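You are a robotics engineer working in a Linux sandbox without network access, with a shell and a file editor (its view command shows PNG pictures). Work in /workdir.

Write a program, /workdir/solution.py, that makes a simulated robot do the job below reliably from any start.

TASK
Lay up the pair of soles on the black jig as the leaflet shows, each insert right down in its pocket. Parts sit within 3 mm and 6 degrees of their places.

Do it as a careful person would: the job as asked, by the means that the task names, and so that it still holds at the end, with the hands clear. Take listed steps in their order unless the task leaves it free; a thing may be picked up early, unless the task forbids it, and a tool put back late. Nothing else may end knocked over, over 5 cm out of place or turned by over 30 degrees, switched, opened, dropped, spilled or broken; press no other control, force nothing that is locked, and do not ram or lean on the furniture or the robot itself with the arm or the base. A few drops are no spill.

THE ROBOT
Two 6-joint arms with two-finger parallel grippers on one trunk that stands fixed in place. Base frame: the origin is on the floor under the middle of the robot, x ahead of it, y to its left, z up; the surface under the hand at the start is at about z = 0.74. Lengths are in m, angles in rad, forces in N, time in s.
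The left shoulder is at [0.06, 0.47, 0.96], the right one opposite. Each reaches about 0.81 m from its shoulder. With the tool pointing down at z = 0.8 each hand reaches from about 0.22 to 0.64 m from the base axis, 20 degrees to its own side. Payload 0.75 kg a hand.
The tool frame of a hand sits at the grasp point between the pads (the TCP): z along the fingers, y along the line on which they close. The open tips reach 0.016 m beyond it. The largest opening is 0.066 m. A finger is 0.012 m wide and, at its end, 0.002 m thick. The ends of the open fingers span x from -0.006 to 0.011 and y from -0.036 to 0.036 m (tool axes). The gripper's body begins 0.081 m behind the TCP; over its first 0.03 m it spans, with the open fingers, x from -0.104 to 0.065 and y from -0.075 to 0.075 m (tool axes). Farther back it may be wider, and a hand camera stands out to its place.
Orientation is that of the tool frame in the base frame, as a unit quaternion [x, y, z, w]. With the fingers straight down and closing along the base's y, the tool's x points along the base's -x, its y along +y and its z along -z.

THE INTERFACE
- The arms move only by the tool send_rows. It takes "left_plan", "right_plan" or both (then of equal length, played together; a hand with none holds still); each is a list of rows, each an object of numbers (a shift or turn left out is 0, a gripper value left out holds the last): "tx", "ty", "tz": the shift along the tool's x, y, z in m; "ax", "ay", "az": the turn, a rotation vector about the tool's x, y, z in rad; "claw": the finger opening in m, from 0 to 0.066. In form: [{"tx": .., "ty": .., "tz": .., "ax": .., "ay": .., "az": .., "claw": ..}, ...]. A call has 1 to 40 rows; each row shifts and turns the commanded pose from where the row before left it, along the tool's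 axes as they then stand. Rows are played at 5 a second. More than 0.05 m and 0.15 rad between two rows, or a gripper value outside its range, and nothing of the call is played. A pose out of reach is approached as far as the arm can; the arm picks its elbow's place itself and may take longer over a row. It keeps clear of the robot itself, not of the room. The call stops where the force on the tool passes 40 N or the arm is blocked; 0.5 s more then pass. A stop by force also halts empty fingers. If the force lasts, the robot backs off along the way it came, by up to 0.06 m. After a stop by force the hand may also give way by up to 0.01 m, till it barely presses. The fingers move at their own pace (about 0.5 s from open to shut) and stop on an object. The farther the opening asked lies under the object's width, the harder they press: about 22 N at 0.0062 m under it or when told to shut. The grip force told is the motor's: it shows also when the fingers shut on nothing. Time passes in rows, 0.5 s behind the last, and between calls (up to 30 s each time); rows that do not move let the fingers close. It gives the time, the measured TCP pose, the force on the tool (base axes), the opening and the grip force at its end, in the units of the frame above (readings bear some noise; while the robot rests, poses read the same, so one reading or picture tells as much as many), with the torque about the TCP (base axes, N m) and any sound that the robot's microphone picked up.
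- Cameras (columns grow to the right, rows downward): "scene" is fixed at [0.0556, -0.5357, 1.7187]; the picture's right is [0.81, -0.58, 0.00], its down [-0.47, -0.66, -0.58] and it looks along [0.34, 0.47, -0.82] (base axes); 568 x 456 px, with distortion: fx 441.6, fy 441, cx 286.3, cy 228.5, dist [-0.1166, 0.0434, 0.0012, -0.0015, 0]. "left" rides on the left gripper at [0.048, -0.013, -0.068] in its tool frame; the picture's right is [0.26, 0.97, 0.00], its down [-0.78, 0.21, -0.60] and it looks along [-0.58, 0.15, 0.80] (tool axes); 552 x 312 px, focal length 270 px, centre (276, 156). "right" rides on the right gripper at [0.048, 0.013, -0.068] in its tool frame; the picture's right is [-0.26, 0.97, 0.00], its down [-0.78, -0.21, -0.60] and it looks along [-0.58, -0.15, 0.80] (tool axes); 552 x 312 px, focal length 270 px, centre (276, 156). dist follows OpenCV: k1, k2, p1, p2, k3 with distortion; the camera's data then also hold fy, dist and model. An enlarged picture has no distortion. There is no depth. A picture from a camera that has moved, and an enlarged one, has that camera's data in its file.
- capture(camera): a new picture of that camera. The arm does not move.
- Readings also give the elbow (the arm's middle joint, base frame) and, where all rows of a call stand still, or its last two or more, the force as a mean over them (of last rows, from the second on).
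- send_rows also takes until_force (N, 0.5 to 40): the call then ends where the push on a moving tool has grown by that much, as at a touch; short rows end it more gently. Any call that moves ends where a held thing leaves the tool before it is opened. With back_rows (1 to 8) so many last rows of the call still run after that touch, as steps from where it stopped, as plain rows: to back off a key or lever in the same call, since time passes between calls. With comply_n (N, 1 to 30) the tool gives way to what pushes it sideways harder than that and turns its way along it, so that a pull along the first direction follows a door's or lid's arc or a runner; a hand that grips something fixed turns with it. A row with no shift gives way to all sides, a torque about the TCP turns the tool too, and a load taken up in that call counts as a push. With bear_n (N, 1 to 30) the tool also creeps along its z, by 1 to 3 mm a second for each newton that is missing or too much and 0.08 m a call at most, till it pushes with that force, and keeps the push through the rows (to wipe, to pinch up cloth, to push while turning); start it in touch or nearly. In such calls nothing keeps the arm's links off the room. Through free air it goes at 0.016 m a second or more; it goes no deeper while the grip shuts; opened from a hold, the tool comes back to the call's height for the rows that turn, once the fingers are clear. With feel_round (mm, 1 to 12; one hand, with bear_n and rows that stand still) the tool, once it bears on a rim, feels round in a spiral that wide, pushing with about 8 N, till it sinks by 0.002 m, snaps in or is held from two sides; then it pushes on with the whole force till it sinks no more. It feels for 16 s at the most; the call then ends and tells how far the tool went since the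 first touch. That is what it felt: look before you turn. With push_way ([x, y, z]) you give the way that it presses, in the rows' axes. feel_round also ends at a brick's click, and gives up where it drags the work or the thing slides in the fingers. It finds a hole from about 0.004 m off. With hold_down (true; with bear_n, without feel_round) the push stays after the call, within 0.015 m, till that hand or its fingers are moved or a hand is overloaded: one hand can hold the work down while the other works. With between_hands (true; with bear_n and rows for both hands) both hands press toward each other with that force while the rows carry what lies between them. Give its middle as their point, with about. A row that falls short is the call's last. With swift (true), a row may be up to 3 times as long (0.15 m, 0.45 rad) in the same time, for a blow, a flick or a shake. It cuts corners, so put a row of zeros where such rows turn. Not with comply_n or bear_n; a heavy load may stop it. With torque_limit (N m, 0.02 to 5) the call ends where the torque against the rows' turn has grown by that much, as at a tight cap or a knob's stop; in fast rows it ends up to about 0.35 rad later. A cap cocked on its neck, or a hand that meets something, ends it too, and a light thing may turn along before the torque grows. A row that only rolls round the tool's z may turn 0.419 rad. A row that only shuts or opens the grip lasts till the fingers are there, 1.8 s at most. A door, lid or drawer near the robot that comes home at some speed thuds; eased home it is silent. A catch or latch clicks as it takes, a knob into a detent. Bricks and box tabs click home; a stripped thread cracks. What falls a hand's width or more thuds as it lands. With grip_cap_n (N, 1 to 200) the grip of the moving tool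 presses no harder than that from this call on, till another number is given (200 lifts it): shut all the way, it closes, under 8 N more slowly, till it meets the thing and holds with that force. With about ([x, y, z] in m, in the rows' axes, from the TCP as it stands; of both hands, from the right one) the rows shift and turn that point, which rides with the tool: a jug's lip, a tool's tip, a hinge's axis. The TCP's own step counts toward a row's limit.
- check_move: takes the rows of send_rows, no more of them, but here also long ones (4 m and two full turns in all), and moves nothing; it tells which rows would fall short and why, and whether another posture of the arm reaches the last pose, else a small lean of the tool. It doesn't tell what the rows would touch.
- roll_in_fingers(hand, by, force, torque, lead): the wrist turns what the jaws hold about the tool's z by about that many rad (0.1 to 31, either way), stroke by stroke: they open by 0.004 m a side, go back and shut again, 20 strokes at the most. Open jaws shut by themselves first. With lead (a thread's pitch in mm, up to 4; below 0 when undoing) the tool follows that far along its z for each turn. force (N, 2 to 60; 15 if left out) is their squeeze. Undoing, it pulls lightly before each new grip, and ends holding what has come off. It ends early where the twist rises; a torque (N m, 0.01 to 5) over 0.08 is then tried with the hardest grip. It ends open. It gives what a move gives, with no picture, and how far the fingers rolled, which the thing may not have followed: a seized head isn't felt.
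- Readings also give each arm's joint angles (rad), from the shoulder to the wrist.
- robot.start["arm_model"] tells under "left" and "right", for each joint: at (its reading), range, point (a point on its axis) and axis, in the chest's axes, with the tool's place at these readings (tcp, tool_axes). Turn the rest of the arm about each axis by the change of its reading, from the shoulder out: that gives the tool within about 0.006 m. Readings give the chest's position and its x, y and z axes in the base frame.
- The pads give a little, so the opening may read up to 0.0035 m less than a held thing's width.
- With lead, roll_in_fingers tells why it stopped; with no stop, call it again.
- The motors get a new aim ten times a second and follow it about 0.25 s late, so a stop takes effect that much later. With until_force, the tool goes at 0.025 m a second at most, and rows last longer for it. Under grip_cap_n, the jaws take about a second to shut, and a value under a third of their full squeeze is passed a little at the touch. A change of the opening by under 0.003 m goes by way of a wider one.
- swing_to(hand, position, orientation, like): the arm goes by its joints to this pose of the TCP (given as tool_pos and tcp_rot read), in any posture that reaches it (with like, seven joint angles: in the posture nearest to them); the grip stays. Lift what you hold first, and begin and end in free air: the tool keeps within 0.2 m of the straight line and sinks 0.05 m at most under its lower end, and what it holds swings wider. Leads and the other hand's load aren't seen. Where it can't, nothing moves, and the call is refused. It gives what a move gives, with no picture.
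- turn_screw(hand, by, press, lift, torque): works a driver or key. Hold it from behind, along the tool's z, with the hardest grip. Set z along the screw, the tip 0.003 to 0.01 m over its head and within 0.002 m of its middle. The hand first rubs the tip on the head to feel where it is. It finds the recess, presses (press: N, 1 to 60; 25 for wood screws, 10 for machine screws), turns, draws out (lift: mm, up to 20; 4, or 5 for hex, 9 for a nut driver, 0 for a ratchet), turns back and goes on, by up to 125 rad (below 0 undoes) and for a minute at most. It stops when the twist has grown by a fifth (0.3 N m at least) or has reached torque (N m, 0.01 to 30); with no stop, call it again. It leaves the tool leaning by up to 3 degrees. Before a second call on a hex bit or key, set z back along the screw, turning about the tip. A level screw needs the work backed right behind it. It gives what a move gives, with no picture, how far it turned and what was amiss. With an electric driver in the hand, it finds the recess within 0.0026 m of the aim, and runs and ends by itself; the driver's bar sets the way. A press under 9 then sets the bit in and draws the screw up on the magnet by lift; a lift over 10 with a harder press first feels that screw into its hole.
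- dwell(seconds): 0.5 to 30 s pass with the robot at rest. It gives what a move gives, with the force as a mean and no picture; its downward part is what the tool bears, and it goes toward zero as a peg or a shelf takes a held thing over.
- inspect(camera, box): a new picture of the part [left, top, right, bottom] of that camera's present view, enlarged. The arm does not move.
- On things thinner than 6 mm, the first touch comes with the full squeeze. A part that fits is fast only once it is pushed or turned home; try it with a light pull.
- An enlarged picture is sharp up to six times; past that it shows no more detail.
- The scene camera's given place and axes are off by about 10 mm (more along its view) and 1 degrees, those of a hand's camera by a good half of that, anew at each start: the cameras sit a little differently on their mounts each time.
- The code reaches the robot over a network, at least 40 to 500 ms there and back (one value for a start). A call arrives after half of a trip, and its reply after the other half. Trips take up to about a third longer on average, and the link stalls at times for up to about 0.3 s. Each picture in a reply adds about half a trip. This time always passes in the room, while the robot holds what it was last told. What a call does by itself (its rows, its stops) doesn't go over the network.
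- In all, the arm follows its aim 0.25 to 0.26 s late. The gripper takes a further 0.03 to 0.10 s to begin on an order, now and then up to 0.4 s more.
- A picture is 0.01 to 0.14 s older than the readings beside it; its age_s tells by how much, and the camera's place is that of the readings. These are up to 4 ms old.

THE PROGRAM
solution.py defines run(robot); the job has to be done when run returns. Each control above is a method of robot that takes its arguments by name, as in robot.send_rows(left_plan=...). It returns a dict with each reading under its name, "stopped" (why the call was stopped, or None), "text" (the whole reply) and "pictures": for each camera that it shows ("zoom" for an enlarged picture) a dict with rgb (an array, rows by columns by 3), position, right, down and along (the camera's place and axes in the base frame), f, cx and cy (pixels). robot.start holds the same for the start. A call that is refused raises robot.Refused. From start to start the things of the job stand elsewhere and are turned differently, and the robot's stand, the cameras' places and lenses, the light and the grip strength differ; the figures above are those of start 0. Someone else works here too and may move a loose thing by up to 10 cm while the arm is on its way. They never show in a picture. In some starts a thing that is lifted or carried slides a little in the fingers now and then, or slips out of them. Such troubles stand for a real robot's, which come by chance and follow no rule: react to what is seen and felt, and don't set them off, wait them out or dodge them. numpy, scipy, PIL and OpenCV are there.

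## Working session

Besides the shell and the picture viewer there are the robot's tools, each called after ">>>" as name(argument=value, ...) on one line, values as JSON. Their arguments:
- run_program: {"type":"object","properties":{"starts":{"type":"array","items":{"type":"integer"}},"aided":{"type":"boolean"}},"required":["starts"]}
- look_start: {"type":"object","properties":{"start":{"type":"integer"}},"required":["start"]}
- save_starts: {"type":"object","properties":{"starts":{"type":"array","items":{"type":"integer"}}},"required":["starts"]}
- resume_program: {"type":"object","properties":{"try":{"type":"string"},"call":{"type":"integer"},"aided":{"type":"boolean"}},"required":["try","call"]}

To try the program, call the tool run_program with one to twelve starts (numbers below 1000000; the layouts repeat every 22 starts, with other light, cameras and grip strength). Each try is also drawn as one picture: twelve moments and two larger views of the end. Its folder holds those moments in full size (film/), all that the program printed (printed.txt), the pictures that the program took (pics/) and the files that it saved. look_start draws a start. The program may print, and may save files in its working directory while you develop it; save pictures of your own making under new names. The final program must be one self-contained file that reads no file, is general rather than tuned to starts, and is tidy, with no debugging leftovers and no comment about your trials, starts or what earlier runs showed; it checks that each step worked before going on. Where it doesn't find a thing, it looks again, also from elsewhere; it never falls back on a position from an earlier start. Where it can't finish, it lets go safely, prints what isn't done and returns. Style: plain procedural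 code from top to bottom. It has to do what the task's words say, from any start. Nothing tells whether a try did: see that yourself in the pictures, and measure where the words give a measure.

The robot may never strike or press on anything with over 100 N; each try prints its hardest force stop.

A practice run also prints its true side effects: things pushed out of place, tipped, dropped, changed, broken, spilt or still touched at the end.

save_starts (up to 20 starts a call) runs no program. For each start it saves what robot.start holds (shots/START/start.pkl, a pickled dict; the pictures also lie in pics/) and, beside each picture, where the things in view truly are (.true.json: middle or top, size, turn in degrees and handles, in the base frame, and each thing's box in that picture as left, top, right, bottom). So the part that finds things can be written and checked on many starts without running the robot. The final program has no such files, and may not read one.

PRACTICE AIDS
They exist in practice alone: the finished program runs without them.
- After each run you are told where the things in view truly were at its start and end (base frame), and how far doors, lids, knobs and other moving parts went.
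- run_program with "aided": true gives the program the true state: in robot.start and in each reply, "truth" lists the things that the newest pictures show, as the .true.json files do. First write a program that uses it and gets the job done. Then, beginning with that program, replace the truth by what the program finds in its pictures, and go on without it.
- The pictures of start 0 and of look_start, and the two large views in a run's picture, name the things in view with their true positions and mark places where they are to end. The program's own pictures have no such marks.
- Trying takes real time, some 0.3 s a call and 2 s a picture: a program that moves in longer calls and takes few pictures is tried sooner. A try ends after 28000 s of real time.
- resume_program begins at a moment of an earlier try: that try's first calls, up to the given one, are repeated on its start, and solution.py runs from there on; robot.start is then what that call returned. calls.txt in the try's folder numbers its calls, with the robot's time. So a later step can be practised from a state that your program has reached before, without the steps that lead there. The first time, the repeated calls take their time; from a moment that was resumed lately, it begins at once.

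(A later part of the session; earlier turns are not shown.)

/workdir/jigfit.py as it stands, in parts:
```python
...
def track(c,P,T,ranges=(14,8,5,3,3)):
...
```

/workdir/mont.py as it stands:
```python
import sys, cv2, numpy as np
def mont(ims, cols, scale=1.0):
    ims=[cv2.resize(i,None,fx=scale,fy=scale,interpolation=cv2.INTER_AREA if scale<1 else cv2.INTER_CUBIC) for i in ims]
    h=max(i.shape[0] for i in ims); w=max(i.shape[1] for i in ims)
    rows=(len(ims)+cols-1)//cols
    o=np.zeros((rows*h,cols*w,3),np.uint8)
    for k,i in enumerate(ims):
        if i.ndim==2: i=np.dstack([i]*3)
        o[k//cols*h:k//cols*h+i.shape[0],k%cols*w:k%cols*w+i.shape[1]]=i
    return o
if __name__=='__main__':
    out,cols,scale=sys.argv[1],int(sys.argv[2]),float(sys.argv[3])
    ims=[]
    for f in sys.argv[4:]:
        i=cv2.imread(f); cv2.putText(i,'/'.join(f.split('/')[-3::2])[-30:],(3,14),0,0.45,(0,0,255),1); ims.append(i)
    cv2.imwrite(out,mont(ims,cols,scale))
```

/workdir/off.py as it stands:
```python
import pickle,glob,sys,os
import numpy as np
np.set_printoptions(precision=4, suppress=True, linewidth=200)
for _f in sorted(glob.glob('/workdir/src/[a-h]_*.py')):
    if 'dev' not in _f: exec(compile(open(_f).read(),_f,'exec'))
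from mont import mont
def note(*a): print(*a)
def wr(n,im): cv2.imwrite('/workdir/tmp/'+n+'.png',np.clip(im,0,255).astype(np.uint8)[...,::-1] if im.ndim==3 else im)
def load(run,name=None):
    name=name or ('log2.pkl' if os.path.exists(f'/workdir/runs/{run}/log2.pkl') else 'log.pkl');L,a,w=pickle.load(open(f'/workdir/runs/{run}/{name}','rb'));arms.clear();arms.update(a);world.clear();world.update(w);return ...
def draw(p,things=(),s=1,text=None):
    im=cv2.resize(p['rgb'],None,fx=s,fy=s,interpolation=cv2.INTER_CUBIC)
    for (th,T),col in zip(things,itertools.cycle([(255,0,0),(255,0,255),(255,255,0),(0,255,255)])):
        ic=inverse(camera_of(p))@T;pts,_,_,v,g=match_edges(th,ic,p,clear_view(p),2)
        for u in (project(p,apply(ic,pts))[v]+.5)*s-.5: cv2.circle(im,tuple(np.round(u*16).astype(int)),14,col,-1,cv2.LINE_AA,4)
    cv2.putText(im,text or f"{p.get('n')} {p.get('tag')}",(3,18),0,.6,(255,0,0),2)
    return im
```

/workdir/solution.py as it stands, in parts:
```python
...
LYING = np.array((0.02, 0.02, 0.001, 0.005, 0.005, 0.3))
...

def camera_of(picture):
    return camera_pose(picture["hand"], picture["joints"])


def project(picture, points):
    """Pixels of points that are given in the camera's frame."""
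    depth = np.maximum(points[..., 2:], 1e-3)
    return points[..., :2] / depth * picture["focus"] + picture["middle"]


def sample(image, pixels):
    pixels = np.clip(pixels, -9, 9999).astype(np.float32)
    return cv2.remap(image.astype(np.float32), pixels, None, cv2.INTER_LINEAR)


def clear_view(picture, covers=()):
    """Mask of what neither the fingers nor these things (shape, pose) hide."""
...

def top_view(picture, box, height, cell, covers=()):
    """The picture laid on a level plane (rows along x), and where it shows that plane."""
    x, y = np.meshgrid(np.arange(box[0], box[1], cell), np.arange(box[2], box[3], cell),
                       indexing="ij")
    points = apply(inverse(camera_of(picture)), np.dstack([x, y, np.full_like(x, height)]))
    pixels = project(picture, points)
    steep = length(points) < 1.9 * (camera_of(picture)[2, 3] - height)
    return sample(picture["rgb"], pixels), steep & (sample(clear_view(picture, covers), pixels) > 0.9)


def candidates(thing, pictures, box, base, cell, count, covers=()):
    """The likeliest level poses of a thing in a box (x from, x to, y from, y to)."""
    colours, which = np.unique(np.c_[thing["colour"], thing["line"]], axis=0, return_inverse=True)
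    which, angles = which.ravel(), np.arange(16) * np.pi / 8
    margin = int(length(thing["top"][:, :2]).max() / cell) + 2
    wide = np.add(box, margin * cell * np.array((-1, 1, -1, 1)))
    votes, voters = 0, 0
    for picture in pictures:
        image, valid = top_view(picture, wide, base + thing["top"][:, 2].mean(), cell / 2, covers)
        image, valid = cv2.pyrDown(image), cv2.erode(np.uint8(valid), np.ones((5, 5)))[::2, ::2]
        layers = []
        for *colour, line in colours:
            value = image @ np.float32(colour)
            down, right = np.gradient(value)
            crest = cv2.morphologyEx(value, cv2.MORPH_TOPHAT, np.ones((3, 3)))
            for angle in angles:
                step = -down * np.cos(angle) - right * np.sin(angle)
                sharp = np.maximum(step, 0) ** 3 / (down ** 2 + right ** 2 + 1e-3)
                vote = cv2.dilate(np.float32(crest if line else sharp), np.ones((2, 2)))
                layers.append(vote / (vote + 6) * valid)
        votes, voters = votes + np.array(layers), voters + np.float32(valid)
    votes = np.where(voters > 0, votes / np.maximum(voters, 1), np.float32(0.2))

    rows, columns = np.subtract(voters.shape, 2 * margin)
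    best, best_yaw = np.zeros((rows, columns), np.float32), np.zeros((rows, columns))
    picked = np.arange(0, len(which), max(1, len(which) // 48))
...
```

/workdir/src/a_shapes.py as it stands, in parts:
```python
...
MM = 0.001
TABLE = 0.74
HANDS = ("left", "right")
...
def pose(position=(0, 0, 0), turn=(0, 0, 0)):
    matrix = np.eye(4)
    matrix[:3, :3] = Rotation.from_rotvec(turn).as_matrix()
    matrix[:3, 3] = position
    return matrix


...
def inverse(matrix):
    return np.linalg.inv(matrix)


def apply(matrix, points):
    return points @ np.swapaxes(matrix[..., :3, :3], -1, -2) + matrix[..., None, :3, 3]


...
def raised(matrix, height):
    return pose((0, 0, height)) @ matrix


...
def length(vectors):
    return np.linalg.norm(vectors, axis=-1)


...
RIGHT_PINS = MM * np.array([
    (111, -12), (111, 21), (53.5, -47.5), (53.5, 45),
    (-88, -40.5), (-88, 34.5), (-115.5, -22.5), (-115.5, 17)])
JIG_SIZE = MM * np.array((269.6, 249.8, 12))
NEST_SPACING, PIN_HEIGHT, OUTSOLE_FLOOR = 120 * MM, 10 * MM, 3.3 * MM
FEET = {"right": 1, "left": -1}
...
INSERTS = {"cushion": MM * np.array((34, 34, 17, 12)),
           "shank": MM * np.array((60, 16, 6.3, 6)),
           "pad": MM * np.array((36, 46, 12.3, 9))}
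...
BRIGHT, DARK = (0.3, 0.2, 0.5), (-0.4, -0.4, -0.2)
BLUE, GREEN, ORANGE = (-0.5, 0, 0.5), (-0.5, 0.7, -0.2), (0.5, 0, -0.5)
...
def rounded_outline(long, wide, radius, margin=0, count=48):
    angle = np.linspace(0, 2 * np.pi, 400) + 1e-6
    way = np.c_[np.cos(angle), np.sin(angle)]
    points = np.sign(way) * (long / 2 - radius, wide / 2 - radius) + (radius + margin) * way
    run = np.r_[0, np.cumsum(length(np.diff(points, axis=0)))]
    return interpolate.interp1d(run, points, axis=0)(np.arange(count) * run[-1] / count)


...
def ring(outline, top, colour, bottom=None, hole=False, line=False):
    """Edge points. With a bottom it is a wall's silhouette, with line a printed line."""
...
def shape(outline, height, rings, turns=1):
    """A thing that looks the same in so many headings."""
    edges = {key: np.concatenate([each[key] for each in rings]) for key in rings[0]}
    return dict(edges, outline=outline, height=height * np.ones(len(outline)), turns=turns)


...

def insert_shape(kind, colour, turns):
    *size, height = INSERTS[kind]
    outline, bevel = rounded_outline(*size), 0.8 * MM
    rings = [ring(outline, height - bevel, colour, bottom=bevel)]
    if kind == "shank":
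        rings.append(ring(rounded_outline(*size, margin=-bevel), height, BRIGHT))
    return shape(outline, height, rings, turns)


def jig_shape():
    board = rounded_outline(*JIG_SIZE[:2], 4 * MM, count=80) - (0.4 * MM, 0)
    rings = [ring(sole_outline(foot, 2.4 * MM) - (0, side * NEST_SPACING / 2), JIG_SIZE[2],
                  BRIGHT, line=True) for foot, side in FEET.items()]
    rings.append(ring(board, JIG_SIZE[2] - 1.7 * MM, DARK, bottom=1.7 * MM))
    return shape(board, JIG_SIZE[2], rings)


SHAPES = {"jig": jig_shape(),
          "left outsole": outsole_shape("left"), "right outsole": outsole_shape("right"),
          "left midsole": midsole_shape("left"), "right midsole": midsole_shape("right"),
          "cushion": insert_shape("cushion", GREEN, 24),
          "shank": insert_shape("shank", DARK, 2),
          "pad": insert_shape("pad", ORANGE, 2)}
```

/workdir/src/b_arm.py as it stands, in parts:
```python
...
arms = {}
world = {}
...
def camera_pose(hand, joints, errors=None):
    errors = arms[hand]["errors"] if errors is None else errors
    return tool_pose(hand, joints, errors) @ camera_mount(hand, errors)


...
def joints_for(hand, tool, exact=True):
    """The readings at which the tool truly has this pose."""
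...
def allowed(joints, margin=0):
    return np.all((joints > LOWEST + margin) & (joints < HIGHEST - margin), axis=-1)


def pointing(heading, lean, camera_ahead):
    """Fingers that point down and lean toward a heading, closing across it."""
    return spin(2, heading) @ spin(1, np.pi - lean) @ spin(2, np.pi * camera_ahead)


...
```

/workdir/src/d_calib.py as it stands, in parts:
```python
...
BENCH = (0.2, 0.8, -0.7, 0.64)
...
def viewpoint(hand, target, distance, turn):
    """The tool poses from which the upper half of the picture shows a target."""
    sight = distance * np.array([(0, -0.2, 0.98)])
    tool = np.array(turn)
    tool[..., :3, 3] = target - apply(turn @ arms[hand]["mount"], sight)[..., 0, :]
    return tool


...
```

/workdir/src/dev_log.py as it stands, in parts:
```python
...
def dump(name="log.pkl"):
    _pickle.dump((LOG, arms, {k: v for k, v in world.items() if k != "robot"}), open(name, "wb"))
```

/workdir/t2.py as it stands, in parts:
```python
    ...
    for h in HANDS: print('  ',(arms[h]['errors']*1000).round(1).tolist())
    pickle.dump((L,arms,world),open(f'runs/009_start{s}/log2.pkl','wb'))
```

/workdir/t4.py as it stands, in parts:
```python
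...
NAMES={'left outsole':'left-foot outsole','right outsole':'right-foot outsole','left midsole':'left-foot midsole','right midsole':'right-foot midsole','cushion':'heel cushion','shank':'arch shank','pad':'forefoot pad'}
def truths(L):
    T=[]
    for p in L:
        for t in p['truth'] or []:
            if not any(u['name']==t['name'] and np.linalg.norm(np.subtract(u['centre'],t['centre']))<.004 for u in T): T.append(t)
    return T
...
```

```bash
cd /workdir; cut -d' ' -f2- runs/012_start0/notes.txt | sed 's/  */ /g'
```

```text
pump 0 0 (0.48, 0.01) [ -2.2 -1.7 -30.5 -5.0 2.1 2.7]
coarse [ -0.4 0.0 -12.3 -3.1 2.1 3.3]
coarse [ 0.4 0.1 -6.4 0.6 -2.3 -1.9]
fine [ 1.2 1.4] [ 9.1 -7.8 -1.9] z -6.4 [ 11.5 -6.1 -10.1 10.8]
fine [ 1.1 1.4] [ 5.6 -8.8 -0.8] z -0.9 [ 2.7 -5.2 -9.6 8.8]
fine [ -1.6 -1.6] [ -8.9 8.0 -2.9] z -0.5 [ -1.0 8.6 11.9 -7.4]
fine [ -0.4 -0.8] [ -8.3 3.4 0.2] z 1.5 [ -2.9 1.7 5.1 -4.1]
fine [ 0.2 0.6] [ -4.0 -0.0 1.9] z 2.6 [ -3.9 -0.4 -3.6 0.1]
fine [ 0.3 0.7] [ -2.4 -1.8 2.5] z 2.8 [ -4.1 -0.8 -4.1 -0.1]
fine [ 0.7 0.7] [ -0.2 -1.6 1.1] z 3.0 [ -4.0 -3.4 -5.3 3.3]
push [ 1.1 0.2] [ -5.2 -0.5 -1.9] z 4.3
pump 1 0 (0.48, 0.01) [ -1.5 -2.0 -29.8 -8.2 -2.3 -0.4]
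coarse [ -0.9 0.9 -12.4 0.0 0.2 0.0]
coarse [ -1.0 0.7 -6.0 -0.6 0.2 1.9]
fine [ -0.2 1.9] [ 7.4 -5.0 1.9] z -6.0 [ 9.3 4.8 -8.7 1.3]
fine [ 0.3 -0.4] [ -4.8 -0.9 3.5] z -3.5 [ 5.9 -3.0 0.9 -3.6]
fine [ 0.1 0.6] [ 2.8 0.7 -1.9] z -1.7 [ 2.8 0.5 -2.9 3.9]
fine [ 0.6 -0.3] [ -0.2 1.0 -0.6] z -1.3 [ 2.8 -5.1 -0.2 2.7]
fine [ 1.0 -0.4] [ 2.2 -0.5 -3.8] z -0.8 [ 2.3 -7.6 -0.6 7.8]
fine [ -0.8 -0.0] [ -1.4 8.9 5.2] z -1.7 [ 1.7 5.9 2.5 -10.1]
fine [ 0.3 0.2] [ 3.4 1.5 -1.3] z -0.7 [ 1.5 -2.0 -2.1 3.7]
push [ 0.3 0.3] [ 3.0 1.8 -1.3] z -0.4
pump 1 0.004 (0.48, 0.01) [ 0.2 -2.3 -30.3 -6.3 4.1 0.2]
coarse [ 0.1 0.1 -12.0 -1.9 -4.2 -0.6]
coarse [ -1.0 0.6 -6.7 -2.5 2.1 1.3]
fine [ -0.2 2.0] [ 6.5 -3.6 1.3] z -6.7 [ 10.5 4.7 -9.0 2.3]
fine [ 0.6 0.8] [ 0.2 -7.0 3.8] z -1.0 [ 2.3 -2.9 -5.5 -0.1]
fine [ -0.8 -1.1] [ -6.8 -0.8 -6.7] z -1.2 [ 1.0 3.7 7.6 1.8]
fine [ 0.1 0.6] [ 3.0 -6.3 5.0] z -0.2 [ 0.4 0.5 -3.3 -4.1]
fine [ -0.4 -0.7] [ -4.0 -4.1 -1.1] z 0.1 [ -0.6 1.3 4.4 -1.9]
fine [ 0.6 0.2] [ 3.1 -7.7 -0.8] z 1.0 [ -0.9 -4.2 -2.6 4.1]
fine [ -1.3 -0.7] [ -0.7 0.3 1.9] z 0.1 [ -1.6 7.8 6.8 -9.6]
push [ -1.3 -0.8] [ -0.7 0.3 1.9] z 0.1
pump 2 0.004 (0.48, 0.01) [ -0.0 -2.8 -30.4 -6.9 0.2 2.1]
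coarse [ 0.6 -0.3 -13.2 1.9 2.1 0.6]
coarse [ -0.4 1.4 -2.7 5.0 0.2 -2.7]
fine [ -0.0 2.0] [ 8.5 -2.1 -2.7] z -2.7 [ 4.2 4.0 -9.2 7.5]
fine [ -0.3 -0.5] [ -12.2 -2.2 -1.5] z 0.1 [ -0.5 1.3 3.4 -0.8]
fine [ 0.2 0.6] [ -9.6 -4.4 5.4] z -0.3 [ 0.8 -0.7 -3.4 -4.1]
fine [ -0.0 -0.9] [ -10.0 -4.0 -9.2] z 0.2 [ -0.4 -1.6 4.6 8.7]
fine [ 0.3 1.5] [ -8.1 -7.6 8.4] z 1.1 [ -1.4 0.4 -7.9 -5.3]
fine [ -1.1 -1.0] [ -11.7 -0.1 -7.8] z -0.4 [ -0.7 6.4 8.1 2.0]
fine [ 0.4 0.6] [ -11.2 -10.1 7.3] z 0.5 [ -0.3 -1.9 -4.0 -5.5]
push [ 0.4 0.7] [ -11.4 -9.9 7.3] z 0.7
pump 0 0 (0.45, -0.11) [ -1.7 -4.2 -30.6 -10.6 -1.3 1.9]
coarse [ 0.4 0.7 -11.8 -2.4 2.6 1.6]
coarse [ 1.4 1.4 -4.8 2.0 -1.3 0.4]
fine [ 2.4 2.5] [ 8.9 -7.3 0.4] z -4.8 [ 11.2 -11.0 -18.0 13.4]
fine [ 0.4 1.8] [ 5.6 1.5 0.4] z -2.5 [ 5.1 1.8 -9.3 2.1]
fine [ -0.7 -1.5] [ -10.6 7.2 -7.1] z -3.0 [ 5.0 1.2 9.1 3.4]
fine [ -0.6 -1.0] [ -8.2 5.8 -2.4] z -2.5 [ 4.2 1.7 6.5 -1.0]
fine [ 0.2 -0.2] [ -6.9 1.7 -0.0] z -2.3 [ 4.5 -1.9 0.3 1.1]
fine [ 0.1 -0.1] [ -5.6 2.0 2.3] z -2.1 [ 4.1 -1.5 0.2 -1.7]
fine [ -0.3 0.5] [ -1.4 4.5 1.2] z -2.0 [ 3.5 3.6 -1.3 -3.0]
push [ -0.6 0.7] [ 0.4 6.6 1.6] z -1.9
pump 1 0 (0.45, -0.11) [ -2.3 -1.3 -30.0 -13.3 0.7 5.5]
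coarse [ -0.5 -0.2 -12.2 2.4 0.7 -1.6]
coarse [ -0.7 -0.2 -5.4 2.4 0.7 -1.6]
fine [ 0.3 1.0] [ 10.1 -6.0 -1.6] z -5.4 [ 10.5 0.6 -5.4 3.4]
fine [ 0.9 0.1] [ 4.4 -3.2 1.6] z -4.7 [ 9.7 -6.3 -3.1 3.5]
fine [ 0.5 -0.1] [ 2.1 -3.2 1.6] z -3.1 [ 6.3 -4.0 -0.9 1.1]
fine [ -0.0 -0.2] [ 2.1 3.7 -2.4] z -2.6 [ 4.9 -0.4 1.1 2.4]
fine [ 0.8 1.0] [ 7.3 -1.9 -1.2] z -2.1 [ 4.7 -3.2 -6.7 5.8]
fine [ 0.2 -0.7] [ -1.0 1.7 1.2] z -2.3 [ 4.5 -3.7 2.5 0.1]
fine [ -0.8 0.4] [ 4.6 8.3 0.8] z -0.5 [ 0.2 7.8 0.4 -6.0]
push [ -1.0 0.3] [ 4.5 10.4 0.8] z -0.4
pump 1 0.004 (0.45, -0.11) [ -2.2 -2.8 -28.6 -10.2 0.7 -0.0]
coarse [ -1.4 0.3 -13.2 0.8 0.7 6.3]
coarse [ -0.4 0.3 -6.2 1.6 -3.2 2.4]
fine [ 0.8 1.6] [ 10.3 -11.0 2.4] z -6.2 [ 12.4 -1.2 -9.9 1.9]
fine [ 0.7 -0.4] [ -3.9 -3.8 -5.9] z -3.6 [ 7.4 -7.0 -0.3 10.9]
fine [ 0.3 0.2] [ -0.7 1.7 -0.8] z -2.3 [ 4.6 -1.6 -1.8 2.6]
fine [ 0.4 -0.0] [ -2.4 1.9 -3.2] z -2.2 [ 4.5 -2.9 -1.0 5.7]
fine [ 0.5 0.0] [ -3.2 2.2 -1.2] z -1.9 [ 4.0 -3.9 -1.6 4.4]
fine [ -0.0 1.5] [ -0.8 6.2 9.4] z -2.2 [ 4.1 4.7 -6.8 -10.5]
fine [ -0.3 -1.1] [ -7.7 8.0 -6.3] z -2.3 [ 4.0 -0.7 5.9 5.0]
push [ -0.5 -1.4] [ -10.0 7.8 -5.9] z 0.7
pump 2 0.004 (0.45, -0.11) [ -0.1 -4.1 -30.4 -7.8 2.6 -1.6]
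coarse [ 0.3 0.3 -10.5 0.0 -7.6 0.0]
coarse [ -1.4 0.7 -6.8 -0.8 7.0 3.9]
fine [ -0.1 2.2] [ 8.8 -1.5 3.9] z -6.8 [ 12.8 7.0 -9.8 -4.7]
fine [ 0.3 -0.1] [ -2.2 -4.3 -1.6] z -4.0 [ 7.8 -2.8 -0.4 3.6]
fine [ 0.2 -0.4] [ -3.3 -2.9 -3.5] z -2.9 [ 5.6 -2.7 1.0 5.2]
fine [ -0.9 0.5] [ -2.8 2.2 7.0] z -1.9 [ 2.8 8.5 0.1 -13.0]
fine [ -0.1 -0.0] [ -0.3 -3.4 -6.7] z -1.7 [ 3.1 0.9 0.4 6.5]
fine [ -0.1 -1.1] [ -8.6 -0.7 -0.0] z -1.1 [ 1.9 -2.1 5.2 -0.6]
fine [ -0.2 0.7] [ 0.8 -0.1 0.0] z -0.6 [ 0.9 4.1 -2.7 -1.5]
push [ 0.5 1.9] [ 4.3 -4.6 3.2] z 0.8
```

```bash
cd /workdir; cat > t3.py <<'E'
from off import *
from t4 import truths
ims=[]
for s in(0,1,2,3,5,8,9,10):
    L=load(f'009_start{s}');j=world['jig'][:2,3]
    V=[top_view(p,(j[0]-.15,j[0]+.15,j[1]-.14,j[1]+.14),TABLE+.017,.001) for p in L]
    a=np.array([np.where(v[...,None],i,np.nan) for i,v in V]);m=np.nan_to_num(np.nanmedian(a,axis=0))
    ims.append(np.uint8(np.clip(m*1.5,0,255)[::-1,::-1]))
for s in(0,1,2,3,5,8,9,10):
    L=load(f'009_start{s}');j=world['jig'][:2,3];T=[t for t in truths(L) if t['name']=='arch shank'];t=min(T,key=lambda t:np.hypot(*(t['centre'][:2]-j)))
    c=np.array(t['centre']);best=[]
    for p in L:
        C=camera_of(p);u=project(p,apply(inverse(C),c[None]))
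        if sample(clear_view(p),u[None])[0,0]>.5: best.append((np.linalg.norm(C[:3,3]-c)+2*np.linalg.norm(C[:2,3]-c[:2]),p,u[0]))
    _,p,u=min(best,key=lambda x:x[0]);ims.append(cv2.resize(cv2.getRectSubPix(p['rgb'],(112,120),tuple(u)),(280,300),interpolation=cv2.INTER_CUBIC))
wr('a',mont(ims,4))
E
python t3.py 2>/dev/null
```

```text
(no output)
```

View /workdir/tmp/a.png

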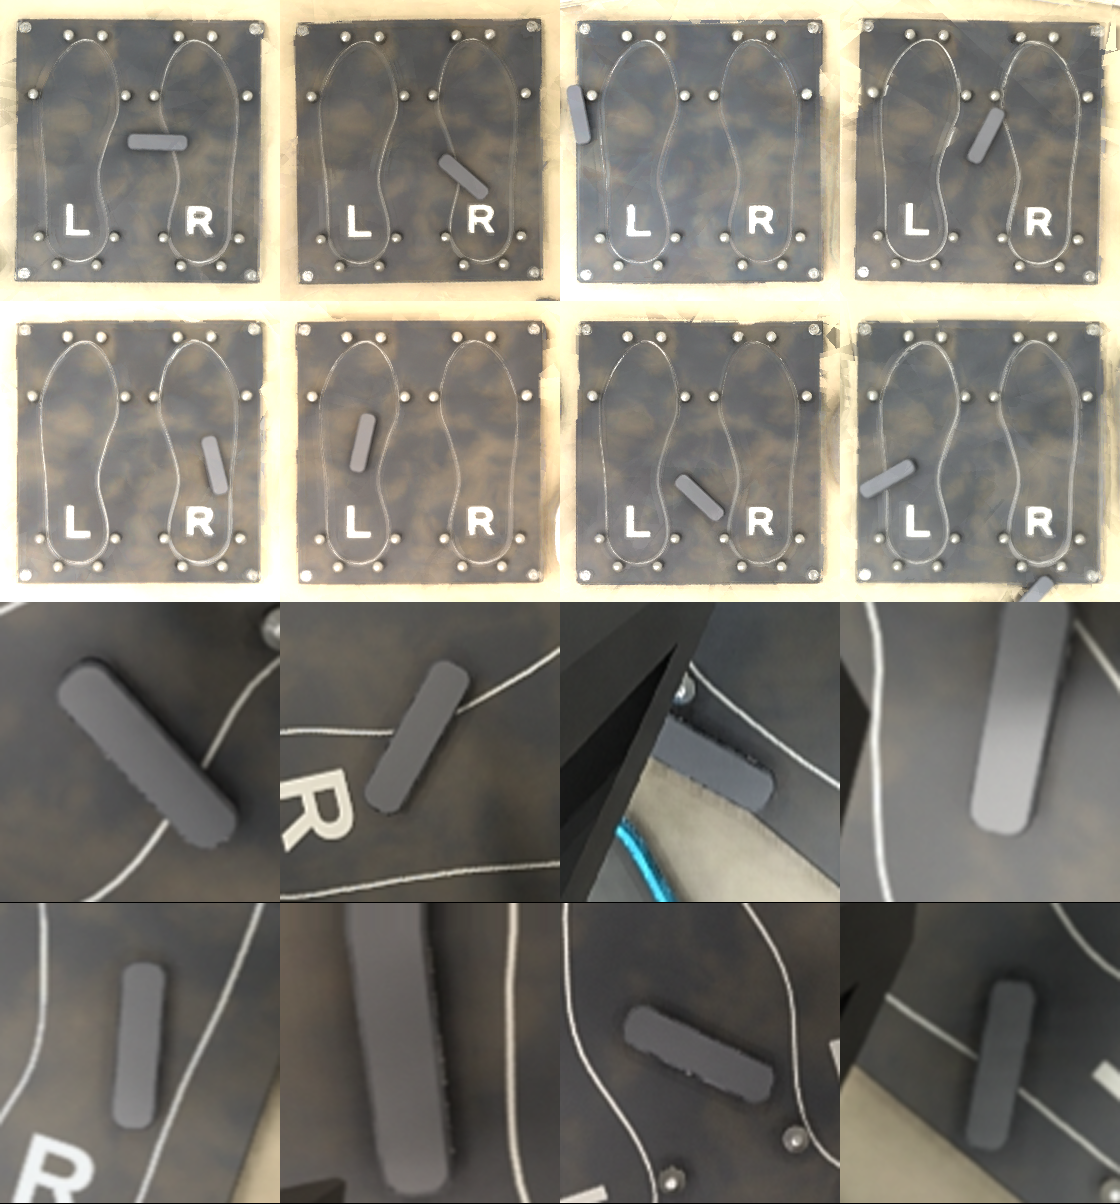

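```bash
cd /workdir; python - <<'E'
s=open('src/a_shapes.py').read()
a=s.index('def insert_shape');b=s.index('def jig_shape')
s=s[:a]+'''def insert_shape(kind, colour, turns, top_only=False):
    *size, height = INSERTS[kind]
    outline, bevel = rounded_outline(*size), 0.8 * MM
    edge = ring(outline, height - bevel, colour, bottom=bevel)
    if top_only:
        edge = ring(rounded_outline(*size, margin=-0.4 * MM), height - 0.2 * MM, colour)
    return shape(outline, height, [edge], turns)


'''+s[b:]
s=s.replace('''          "pad": insert_shape("pad", ORANGE, 2)}
''','''          "pad": insert_shape("pad", ORANGE, 2)}
SHANK_ON_DARK = insert_shape("shank", BRIGHT, 2, top_only=True)
''')
open('src/a_shapes.py','w').write(s)
E
cat > src/e_world.py <<'E'
# ---------------------------------------------------------------- where the parts are

CELL = 2 * MM
JIG_TOP = TABLE + JIG_SIZE[2]
FRONT, BACK = 0.22, 0.68


def looks_of(name):
    return [SHAPES[name]] + [SHANK_ON_DARK] * (name == "shank")


def tilt_of(matrix):
    return np.arccos(np.clip(matrix[..., 2, 2], -1, 1))


def locate(name, expected, spread, pictures, reaches=(14, 10, 6, 4, 2.5, 2), covers=()):
    """The best fit of a part near an expected pose."""
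    fits = [track(thing, expected, spread, pictures, reaches, covers) for thing in looks_of(name)]
    return max(fits, key=lambda fit: fit["fit"])


def best_picture(thing, place, pictures):
    def worth(picture):
        points = apply(inverse(camera_of(picture)) @ place, thing["top"])
        shown = sample(clear_view(picture), project(picture, points)[None]).mean()
        return shown - length(points).mean()
    return max(pictures, key=worth)


def search(name, pictures, box, base):
    """(Score, pose) of whatever looks like such a part lying at this height in a box."""
    small, found = name in INSERTS, []
    thing = looks_of(name)[-1 if base > TABLE else 0]
    for score, guess in candidates(thing, pictures, box, base, CELL * (2 - small), 2 + 3 * small):
        fit = locate(name, guess, LYING, [best_picture(thing, guess, pictures)], (5, 4, 3, 2))
        found.append((score + fit["fit"] * min(1, fit["seen"] / 0.4), fit["pose"]))
    return found


def jig_box():
    x, y = world["jig"][:2, 3]
    return x - 0.135, x + 0.135, y - 0.125, y + 0.125


def cells(points):
    index = np.int32((points[..., :2] - BENCH[::2]) / CELL)
    return tuple(np.moveaxis(np.clip(index, 0, np.subtract(world["ground"].shape, 1)), -1, 0))


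def filling(thing):
    """Points all over the top of a thing."""
    rim = np.c_[thing["outline"], thing["height"]]
    rim = interpolate.interp1d(range(len(rim) + 1), np.vstack([rim, rim[:1]]), axis=0)(
        np.arange(0, len(rim), 1 / 8))
    return np.linspace(rim * (0, 0, 1), rim, 130).reshape(-1, 3)


def map_ground(pictures):
    """Note how high the bench is without the parts, taking what isn't bare table as raised."""
    views = [top_view(picture, BENCH, TABLE, CELL) for picture in pictures]
    world["ground"] = ground = np.full(views[0][1].shape, TABLE + 0.011)
    parts = np.zeros(ground.shape, bool)
    for part in world["parts"]:
        parts[cells(apply(part["pose"], filling(SHAPES[part["name"]])))] = True
    x = BENCH[0] + CELL * np.arange(len(ground))[:, None] + 0 * ground
    bare, seen = 0, 0
    for image, valid in views:
        light = valid & (image.mean(axis=2) > 120)
        if light.sum() > 1000:
            shade = np.log((image + 1) / np.median(image[light], axis=0))
            bare += valid & (np.ptp(shade, axis=2) < 0.13) & (shade.mean(axis=2) > -0.3)
            seen += valid
    bare = ndimage.binary_opening(2 * bare > seen, np.ones((5, 5)))
    bare = ~ndimage.binary_opening(~bare & ~ndimage.binary_dilation(parts, iterations=6),
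                                   np.ones((4, 4)))
    ground[bare] = TABLE
    ground[~bare & (x > BACK) & (seen > 0)] = TABLE + 0.2
    ground[x < FRONT] = TABLE + 0.1
    ground[cells(apply(world["jig"], filling(SHAPES["jig"])))] = JIG_TOP
    pin = rounded_outline(0, 0, 0, margin=5 * MM)
    for side in FEET.values():
        for middle in (RIGHT_PINS - (0, NEST_SPACING / 2)) * (1, side):
            points = np.c_[middle + np.vstack([pin, pin / 2, pin / 9]), np.zeros(3 * len(pin))]
            ground[cells(apply(world["jig"], points))] = JIG_TOP + PIN_HEIGHT


def relief(without):
    """The heights of the bench with all the parts but one."""
    heights = world["ground"].copy()
    for part in world["parts"]:
        if part is not without:
            points = apply(part["pose"], filling(SHAPES[part["name"]]))
            np.maximum.at(heights, cells(points), points[:, 2])
    return heights


E
cat > t6.py <<'E'
from off import *
from t4 import truths,NAMES
import time
ims=[]
for s in map(int,sys.argv[1:]):
    L=load(f'009_start{s}');P=[p for p in L if p['tag']=='survey'];T=truths(L);world['parts']=[]
    for k,nm in NAMES.items():
        t=time.time()
        C=search(k,P,(.23,.72,-.56,.5),TABLE)
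        if k=='shank': C+=search(k,L,jig_box(),JIG_TOP)
        C.sort(key=lambda c:-c[0]);o=''
        for i,(sc,g) in enumerate(C[:4 if k=='shank' else 3 if k in INSERTS else 2]):
            tt=min([u for u in T if u['name']==nm],key=lambda u:np.linalg.norm(np.subtract(u['centre'][:2],g[:2,3])))
            d=np.linalg.norm(g[:2,3]-tt['centre'][:2])*1000;o+=f' | {sc:.2f} {"ok" if d<16 else g[:3,3].round(2)}'
            if i<1+(k in INSERTS): world['parts'].append(dict(name=k,pose=g))
        print(s,k,round(time.time()-t,1),o)
    map_ground(P);h=relief(None);ims.append(np.uint8(np.clip((h-TABLE)*7000+40,0,255))[::-1,::-1])
    pickle.dump((L,arms,world),open(f'runs/009_start{s}/log2.pkl','wb'))
wr('a',mont(ims,2))
E
python t6.py 0 1 2 3 5 8 9 10
```

```text
0 left outsole 1.8  | 1.41 ok | 0.96 [0.51 0.39 0.74]
0 right outsole 1.8  | 1.61 ok | 0.78 [0.56 0.17 0.74]
0 left midsole 1.7  | 1.82 ok | 1.08 [ 0.57 -0.42  0.74]
0 right midsole 1.9  | 1.69 ok | 1.23 [ 0.53 -0.28  0.74]
0 cushion 6.2  | 1.81 ok | 1.78 ok | 0.71 [0.66 0.15 0.74]
0 shank 11.4  | 1.81 ok | 1.50 ok | 1.42 [ 0.61 -0.29  0.74] | 1.36 [ 0.61 -0.29  0.74]
0 pad 9.9  | 1.53 ok | 1.37 ok | 0.91 [0.65 0.16 0.74]
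1 left outsole 3.0  | 1.39 ok | 1.06 [0.46 0.41 0.74]
1 right outsole 2.5  | 1.57 ok | 0.76 [0.55 0.18 0.74]
1 left midsole 2.2  | 1.84 ok | 1.12 [ 0.56 -0.45  0.74]
1 right midsole 1.7  | 1.68 ok | 1.26 [ 0.54 -0.28  0.74]
1 cushion 4.0  | 1.70 ok | 1.49 ok | 0.70 [0.64 0.18 0.74]
1 shank 8.4  | 1.77 ok | 1.63 ok | 1.19 [ 0.57 -0.31  0.74] | 1.12 [ 0.55 -0.31  0.74]
1 pad 9.2  | 1.82 ok | 1.42 ok | 0.99 [0.63 0.18 0.74]
2 left outsole 3.1  | 1.26 ok | 0.80 [0.49 0.33 0.74]
2 right outsole 3.5  | 1.54 ok | 0.81 [0.52 0.16 0.74]
2 left midsole 2.2  | 1.84 ok | 0.88 [ 0.48 -0.21  0.74]
2 right midsole 2.6  | 1.05 [ 0.51 -0.22  0.74] | 0.84 [ 0.48 -0.22  0.74]
2 cushion 4.9  | 1.81 ok | 1.78 ok | 0.72 [0.59 0.32 0.74]
2 shank 14.4  | 1.71 ok | 1.65 [ 0.64 -0.42  0.74] | 1.30 [0.7  0.16 0.74] | 1.29 [0.71 0.14 0.74]
2 pad 5.1  | 1.83 ok | 1.82 ok | 0.99 [0.61 0.15 0.74]
3 left outsole 1.9  | 1.42 [0.56 0.16 0.74] | 0.61 [0.5  0.39 0.74]
3 right outsole 1.6  | 1.61 [0.5  0.38 0.74] | 0.78 [0.56 0.17 0.74]
3 left midsole 1.7  | 1.84 ok | 0.87 [ 0.54 -0.3   0.74]
3 right midsole 1.7  | 1.61 ok | 1.23 [ 0.51 -0.28  0.74]
3 cushion 4.4  | 1.80 ok | 1.59 ok | 1.02 [0.4  0.39 0.74]
3 shank 7.7  | 1.65 [ 0.66 -0.41  0.74] | 1.47 ok | 1.40 ok | 1.27 [ 0.71 -0.18  0.74]
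3 pad 3.8  | 1.79 ok | 1.31 ok | 0.99 [0.65 0.16 0.74]
5 left outsole 1.7  | 1.18 ok | 0.90 [0.48 0.38 0.74]
5 right outsole 1.6  | 1.56 ok | 0.76 [0.44 0.18 0.74]
5 left midsole 2.2  | 1.82 ok | 1.22 [ 0.54 -0.46  0.74]
5 right midsole 2.4  | 1.74 ok | 1.21 [ 0.49 -0.25  0.74]
5 cushion 5.7  | 1.83 ok | 1.37 ok | 1.04 [0.57 0.39 0.74]
5 shank 10.8  | 1.82 ok | 1.66 ok | 1.64 [ 0.55 -0.45  0.74] | 1.44 [ 0.72 -0.11  0.74]
5 pad 5.7  | 1.78 ok | 1.67 ok | 0.97 [0.53 0.16 0.74]
8 left outsole 3.0  | 1.39 ok | 1.07 [0.5  0.38 0.74]
8 right outsole 2.3  | 1.64 ok | 0.76 [0.56 0.2  0.74]
8 left midsole 3.7  | 1.84 ok | 1.11 [ 0.4  -0.44  0.74]
8 right midsole 3.9  | 1.69 ok | 1.26 [ 0.51 -0.23  0.74]
8 cushion 4.2  | 1.81 ok | 1.58 ok | 0.98 [0.58 0.42 0.74]
8 shank 6.7  | 1.80 ok | 1.77 ok | 1.21 [ 0.55 -0.27  0.74] | 1.18 [ 0.57 -0.27  0.74]
8 pad 5.6  | 1.80 ok | 1.79 ok | 0.97 [0.64 0.19 0.74]
9 left outsole 2.9  | 1.31 ok | 0.84 [0.56 0.38 0.74]
9 right outsole 2.8  | 1.47 ok | 0.75 [0.54 0.15 0.74]
9 left midsole 2.8  | 1.87 ok | 0.90 [ 0.63 -0.26  0.74]
9 right midsole 2.9  | 1.59 ok | 1.27 [ 0.6  -0.24  0.74]
9 cushion 5.2  | 1.82 ok | 1.81 ok | 0.69 [0.63 0.14 0.74]
9 shank 8.5  | 1.67 [ 0.62 -0.24  0.74] | 1.43 ok | 1.37 [ 0.67 -0.28  0.74] | 1.32 [ 0.65 -0.28  0.74]
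9 pad 3.8  | 1.83 ok | 1.54 ok | 0.99 [0.61 0.15 0.74]
10 left outsole 2.9  | 1.27 ok | 0.84 [0.4  0.36 0.74]
10 right outsole 3.6  | 1.61 ok | 0.82 [0.48 0.15 0.74]
10 left midsole 4.2  | 1.86 ok | 1.26 [ 0.45 -0.4   0.74]
10 right midsole 3.0  | 1.85 ok | 1.11 [ 0.51 -0.23  0.74]
10 cushion 6.0  | 1.78 ok | 1.69 ok | 0.72 [0.57 0.13 0.74]
10 shank 14.5  | 1.46 [ 0.71 -0.08  0.74] | 1.41 [ 0.72 -0.05  0.74] | 1.24 [ 0.7  -0.08  0.74] | 1.23 ok
10 pad 8.7  | 1.43 ok | 1.43 ok | 0.97 [0.56 0.14 0.74]
```

View /workdir/tmp/a.png

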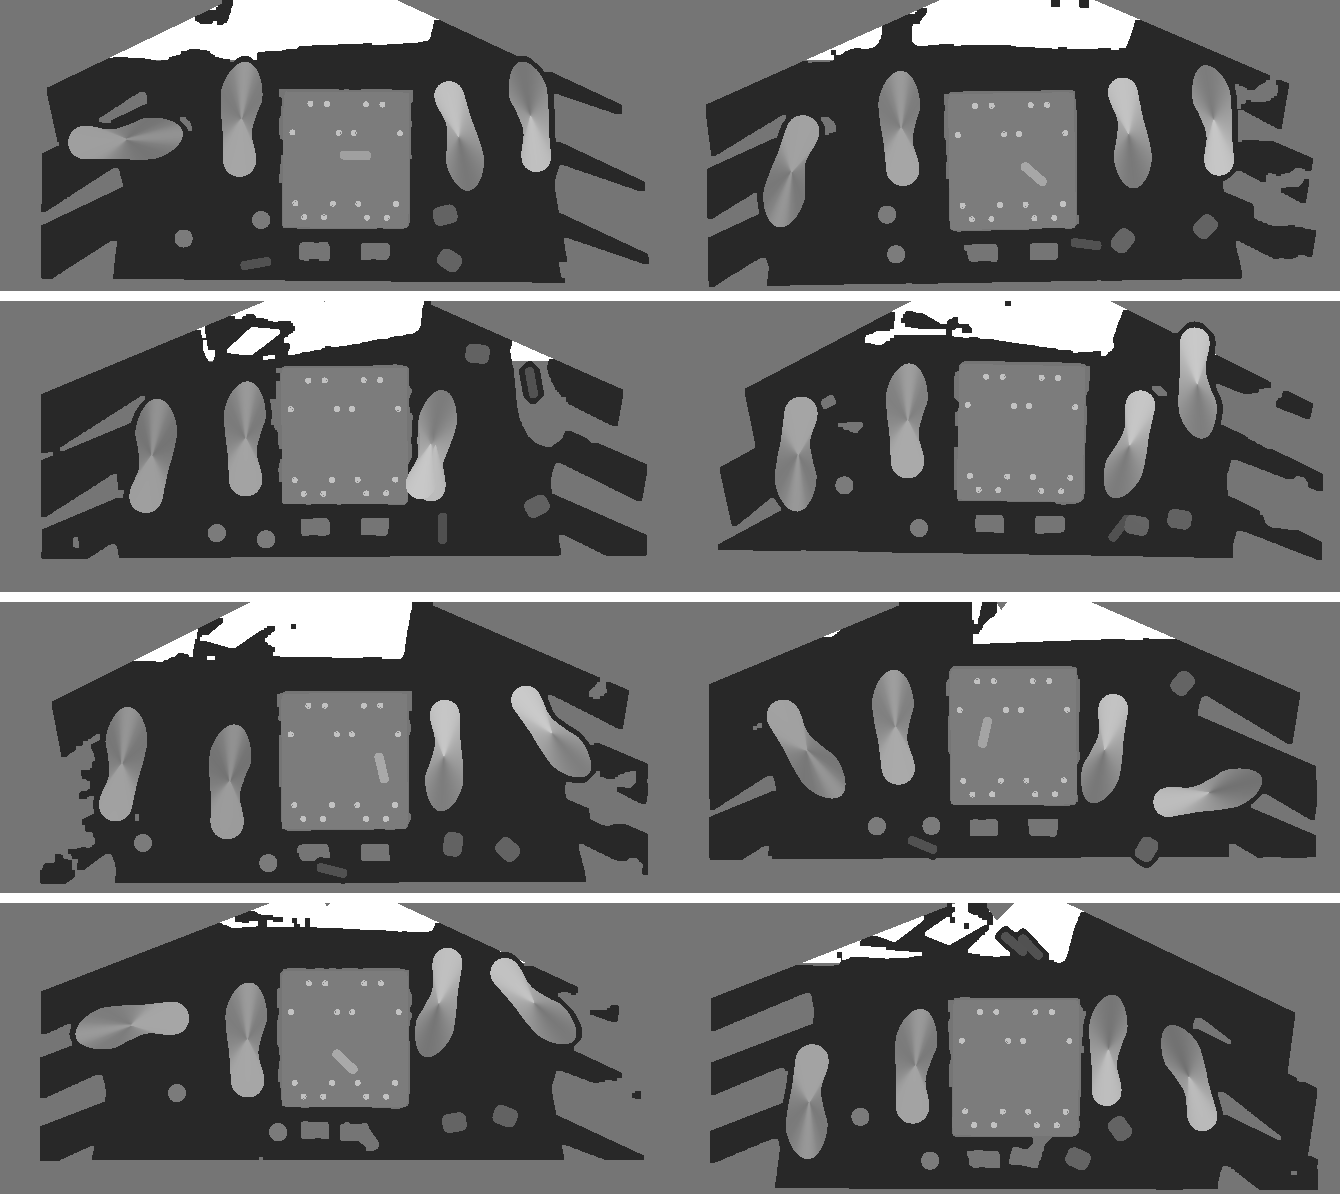

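```bash
cd /workdir; python - <<'E'
s=open('src/e_world.py').read()
a=s.index('def search');b=s.index('def jig_box')
s=s[:a]+'''def greyness(place, pictures):
    """The share of a supposed shank's top that has one and the same dark grey."""
    thing, shades = SHAPES["shank"], []
    points = np.c_[thing["outline"] * (0.85, 0.6), thing["height"]]
    for picture in pictures:
        pixels = project(picture, apply(inverse(camera_of(picture)) @ place, points))[None]
        if sample(clear_view(picture), pixels).mean() > 0.95:
            shades.append(sample(picture["rgb"], pixels)[0])
    if not shades:
        return 0
    shades = np.median(shades, axis=0)
    usual = np.median(shades, axis=0)
    return np.mean(length(shades - usual) < 20) * (70 < usual.mean() < 155)


def search(name, pictures, box, base):
    """(Score, pose) of whatever looks like such a part lying at this height in a box."""
    thing, found = SHAPES[name], []
    cell, count = (CELL, 8) if name in INSERTS else (2 * CELL, 3)
    for score, guess in candidates(thing, pictures, box, base, cell, count, name == "shank"):
        picture = best_picture(thing, guess, pictures)
        fit = locate(name, guess, LYING, [picture], (5, 4, 3, 2))
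        likeness = fit["fit"] * min(1, fit["seen"] / 0.4)
        if name == "shank":
            likeness = (0.5 + 0.5 * likeness) * greyness(guess, pictures)
        found.append((score + likeness, fit["pose"]))
    return found


'''+s[b:]
s=s.replace("return x - 0.135, x + 0.135, y - 0.125, y + 0.125","return x - 0.14, x + 0.14, y - 0.13, y + 0.13")
s=s.replace('''    return np.linspace(rim * (0, 0, 1), rim, 130).reshape(-1, 3)''','''    return np.linspace(rim * (1, 0, 1), rim, 40).reshape(-1, 3)''')
open('src/e_world.py','w').write(s)
s=open('src/c_vision.py').read()
s=s.replace("def candidates(thing, pictures, box, base, cell, count, covers=()):","def candidates(thing, pictures, box, base, cell, count, any_ground=False):")
s=s.replace("cell / 2, covers)","cell / 2)").replace("def top_view(picture, box, height, cell, covers=()):","def top_view(picture, box, height, cell):").replace("(sample(clear_view(picture, covers), pixels) > 0.9)","(sample(clear_view(picture), pixels) > 0.9)")
s=s.replace("sharp = np.maximum(step, 0) ** 3","sharp = np.maximum(step, -step * any_ground) ** 3")
open('src/c_vision.py','w').write(s)
E
sed -i "s/for k,nm in NAMES.items():/for k,nm in [('shank','arch shank')]:/; s/(.23,.72,-.56,.5),TABLE)/(.23,.68,-.56,.5),TABLE+.003)/; /pickle.dump/d; s/C\[:4 if/C[:5 if/" t6.py; python t6.py 0 1 2 3 5 8 9 10
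cat > t7.py <<'E'
from off import *
load('009_start0');world['ground']=np.zeros((300,670))
cov=0
for hand in HANDS:
    side=np.sign(arms[hand]['shoulder'][1])
    for x,y,h,lean in ((.5,.45,1.75,.45),(0.33, 0.36,.15,.4), (0.48, 0.35,.15,.4), (0.63, 0.35,.15,.5),(.64,.15,-.1,.6), (0.48, 0.13,0,.4), (0.34, 0.06,0,.4)):
        T=viewpoint(hand,(x,side*y-.03,TABLE),.33,pointing(side*h,lean,1));q=joints_for(hand,T);print(hand,x,y,allowed(q,.05),q,T[:3,3])
        p=dict(hand=hand,joints=q,width=.066,rgb=np.zeros((312,552,3),np.uint8),focus=270,middle=np.array((276,156)))
        cov=cov+top_view(p,BENCH,TABLE,.002)[1]
im=np.uint8(np.minimum(cov,4)*60);im[[15,265]]=255;im[:,[60,610]]=255
wr('a',im[::-1,::-1])
E
python t7.py
```

```text
0 shank 10.1  | 1.63 ok | 1.42 ok | 1.41 [ 0.59 -0.3   0.74] | 1.32 [ 0.61 -0.29  0.74] | 1.26 ok
1 shank 15.6  | 1.80 ok | 1.67 ok | 1.23 [ 0.58 -0.31  0.74] | 1.23 [ 0.59 -0.31  0.74] | 1.22 [ 0.6  -0.3   0.74]
2 shank 20.6  | 1.56 ok | 1.34 ok | 1.33 ok | 1.29 [ 0.47 -0.09  0.75] | 1.21 [ 0.45 -0.09  0.75]
3 shank 15.1  | 1.56 ok | 1.19 [ 0.45 -0.1   0.75] | 1.17 [ 0.66 -0.    0.75] | 1.15 [ 0.46 -0.1   0.75] | 1.14 [ 0.47 -0.1   0.75]
5 shank 17.6  | 1.70 ok | 1.70 ok | 1.20 [0.36 0.01 0.75] | 1.20 [ 0.42 -0.13  0.75] | 1.12 [ 0.4  -0.09  0.75]
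8 shank 11.8  | 1.79 ok | 1.76 ok | 1.27 [ 0.47 -0.09  0.75] | 1.24 [ 0.45 -0.09  0.75] | 1.11 ok
9 shank 9.9  | 1.60 ok | 1.57 ok | 1.23 [ 0.65 -0.11  0.75] | 1.23 [ 0.47 -0.09  0.75] | 1.03 [ 0.45 -0.11  0.75]
10 shank 12.6  | 1.41 ok | 1.24 [ 0.4  -0.09  0.75] | 1.21 [ 0.39 -0.09  0.75] | 1.09 [ 0.59 -0.    0.75] | 1.07 ok
left 0.5 0.45 True [-0.3381 -0.9754  1.1281  0.3727  1.7031  1.0725] [0.4801 0.3938 0.986 ]
left 0.33 0.36 True [-0.5952 -1.7806  2.0766  0.3074  1.0535  2.2916] [0.3166 0.3525 0.9868]
left 0.48 0.35 True [-0.38   -1.3295  1.6168  0.2351  1.0033  2.5324] [0.4666 0.3425 0.9868]
left 0.63 0.35 True [-0.3039 -0.9834  1.1624  0.2535  1.0071  2.6135] [0.5923 0.3389 0.9846]
left 0.64 0.15 True [-0.6233 -0.7731  0.8648  0.3395  1.0294  2.5268] [0.584  0.15   0.9799]
left 0.48 0.13 True [-0.783  -0.927   1.035   0.2872  1.2433  2.3165] [0.4701 0.1243 0.9868]
left 0.34 0.06 True [-1.1122 -1.0113  1.1671  0.3597  1.3079  1.9728] [0.3301 0.0543 0.9868]
right 0.5 0.45 True [ 0.2482 -1.0536  1.2499 -0.4501  1.5407 -1.1054] [ 0.4804 -0.4555  0.9861]
right 0.33 0.36 True [ 0.3933 -1.894   2.1553 -0.2766  0.9505 -2.5016] [ 0.3182 -0.4121  0.9869]
right 0.48 0.35 True [ 0.2591 -1.3983  1.6994 -0.2287  0.8828 -2.6464] [ 0.4682 -0.4021  0.9869]
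right 0.63 0.35 True [ 0.2156 -1.0489  1.2623 -0.2499  0.8696 -2.6863] [ 0.5939 -0.3984  0.9848]
right 0.64 0.15 True [ 0.5665 -0.9147  1.1035 -0.3662  0.8334 -2.5301] [ 0.5854 -0.2092  0.9803]
right 0.48 0.13 True [ 0.733  -1.0788  1.2732 -0.329   1.0627 -2.3142] [ 0.4717 -0.1836  0.9869]
right 0.34 0.06 True [ 1.0973 -1.1881  1.431  -0.418   1.1367 -1.9246] [ 0.3317 -0.1136  0.9869]
```

View /workdir/tmp/a.png

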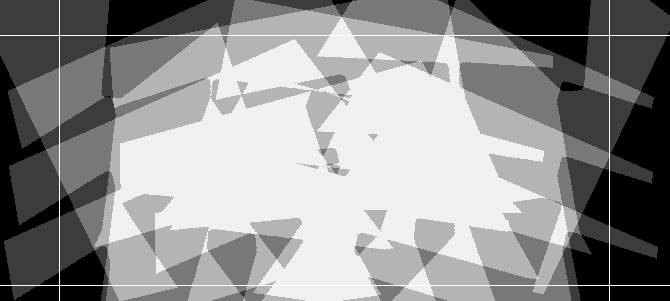

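```bash
cd /workdir; python - <<'E'
s=open('src/e_world.py').read()
a=s.index('def best_picture');b=s.index('def jig_box')
s=s[:a]+'''def best_pictures(thing, place, pictures):
    def worth(picture):
        points = apply(inverse(camera_of(picture)) @ place, thing["top"])
        shown = sample(clear_view(picture), project(picture, points)[None]).mean()
        return shown - length(points).mean()
    return sorted(pictures, key=worth, reverse=True)


def greyness(place, picture):
    """The share of a supposed shank's rim that is even grey inside and otherwise outside."""
    *size, height = INSERTS["shank"]
    rims = [rounded_outline(*size, margin=margin * MM) for margin in (-6, -3, 3)]
    points = np.dstack([rims, np.full((3, len(rims[0])), height)])
    core, inner, outer = sample(picture["rgb"], project(
        picture, apply(inverse(camera_of(picture)) @ place, points)))
    grey = (np.abs(core.mean(axis=1) - 115) < 45) & (np.ptp(core, axis=1) < 22)
    return np.mean(grey & (length(inner - core) < 15) & (length(inner - outer) > 20))


def search(name, pictures, box, base):
    """(Score, pose) of whatever looks like such a part lying at this height in a box."""
    thing, shank, found = SHAPES[name], name == "shank", []
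    cell, count = (CELL, 4 + 12 * shank) if name in INSERTS else (2 * CELL, 3)
    for score, guess in candidates(thing, pictures, box, base, cell, count, any_ground=shank):
        fits = []
        for picture in best_pictures(thing, guess, pictures)[:2]:
            fit = locate(name, guess, LYING, [picture], (5, 4, 3, 2))
            likeness = greyness(fit["pose"], picture) if shank else fit["fit"]
            fits.append((likeness * min(1, fit["seen"] / 0.4), fit["pose"]))
        found.append((score + np.mean([fit[0] for fit in fits]), max(fits, key=lambda f: f[0])[1]))
    return found


'''+s[b:]
open('src/e_world.py','w').write(s)
s=open('src/c_vision.py').read()
s=s.replace('''def camera_of(picture):
    return camera_pose(picture["hand"], picture["joints"])
''','''def camera_of(picture):
    errors = arms[picture["hand"]]["errors"]
    if picture.get("errors") is not errors:
        picture.update(errors=errors, camera=camera_pose(picture["hand"], picture["joints"]))
    return picture["camera"]
''')
open('src/c_vision.py','w').write(s)
E
python t6.py 0 1 2 3 5 8 9 10
```

```text
0 shank 19.2  | 1.73 ok | 1.71 ok | 1.54 ok | 1.03 [ 0.6  -0.11  0.75] | 1.01 [ 0.6  -0.15  0.75]
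1 shank 15.8  | 1.68 ok | 1.28 ok | 0.91 [ 0.41 -0.09  0.75] | 0.82 [ 0.6  -0.1   0.75] | 0.80 [ 0.42 -0.09  0.74]
2 shank 12.9  | 1.77 ok | 1.73 ok | 1.19 ok | 1.13 [0.41 0.01 0.75] | 1.07 [ 0.65 -0.1   0.75]
3 shank 10.8  | 1.44 ok | 1.18 [ 0.42 -0.12  0.75] | 1.04 [ 0.41 -0.15  0.75] | 1.03 ok | 0.99 [0.42 0.03 0.75]
5 shank 10.8  | 1.74 ok | 1.31 ok | 1.22 [0.36 0.01 0.75] | 1.14 [0.6  0.01 0.75] | 1.11 [ 0.6  -0.    0.75]
8 shank 14.0  | 1.78 ok | 1.54 ok | 1.22 [0.46 0.03 0.74] | 1.21 ok | 1.11 [0.41 0.02 0.75]
9 shank 15.9  | 1.74 ok | 1.38 ok | 1.18 [ 0.41 -0.11  0.75] | 1.06 [ 0.65 -0.12  0.75] | 0.98 [ 0.65 -0.15  0.75]
10 shank 16.6  | 1.51 ok | 1.10 ok | 0.96 [ 0.59 -0.12  0.75] | 0.95 [0.35 0.02 0.75] | 0.90 [ 0.41 -0.1   0.75]
```

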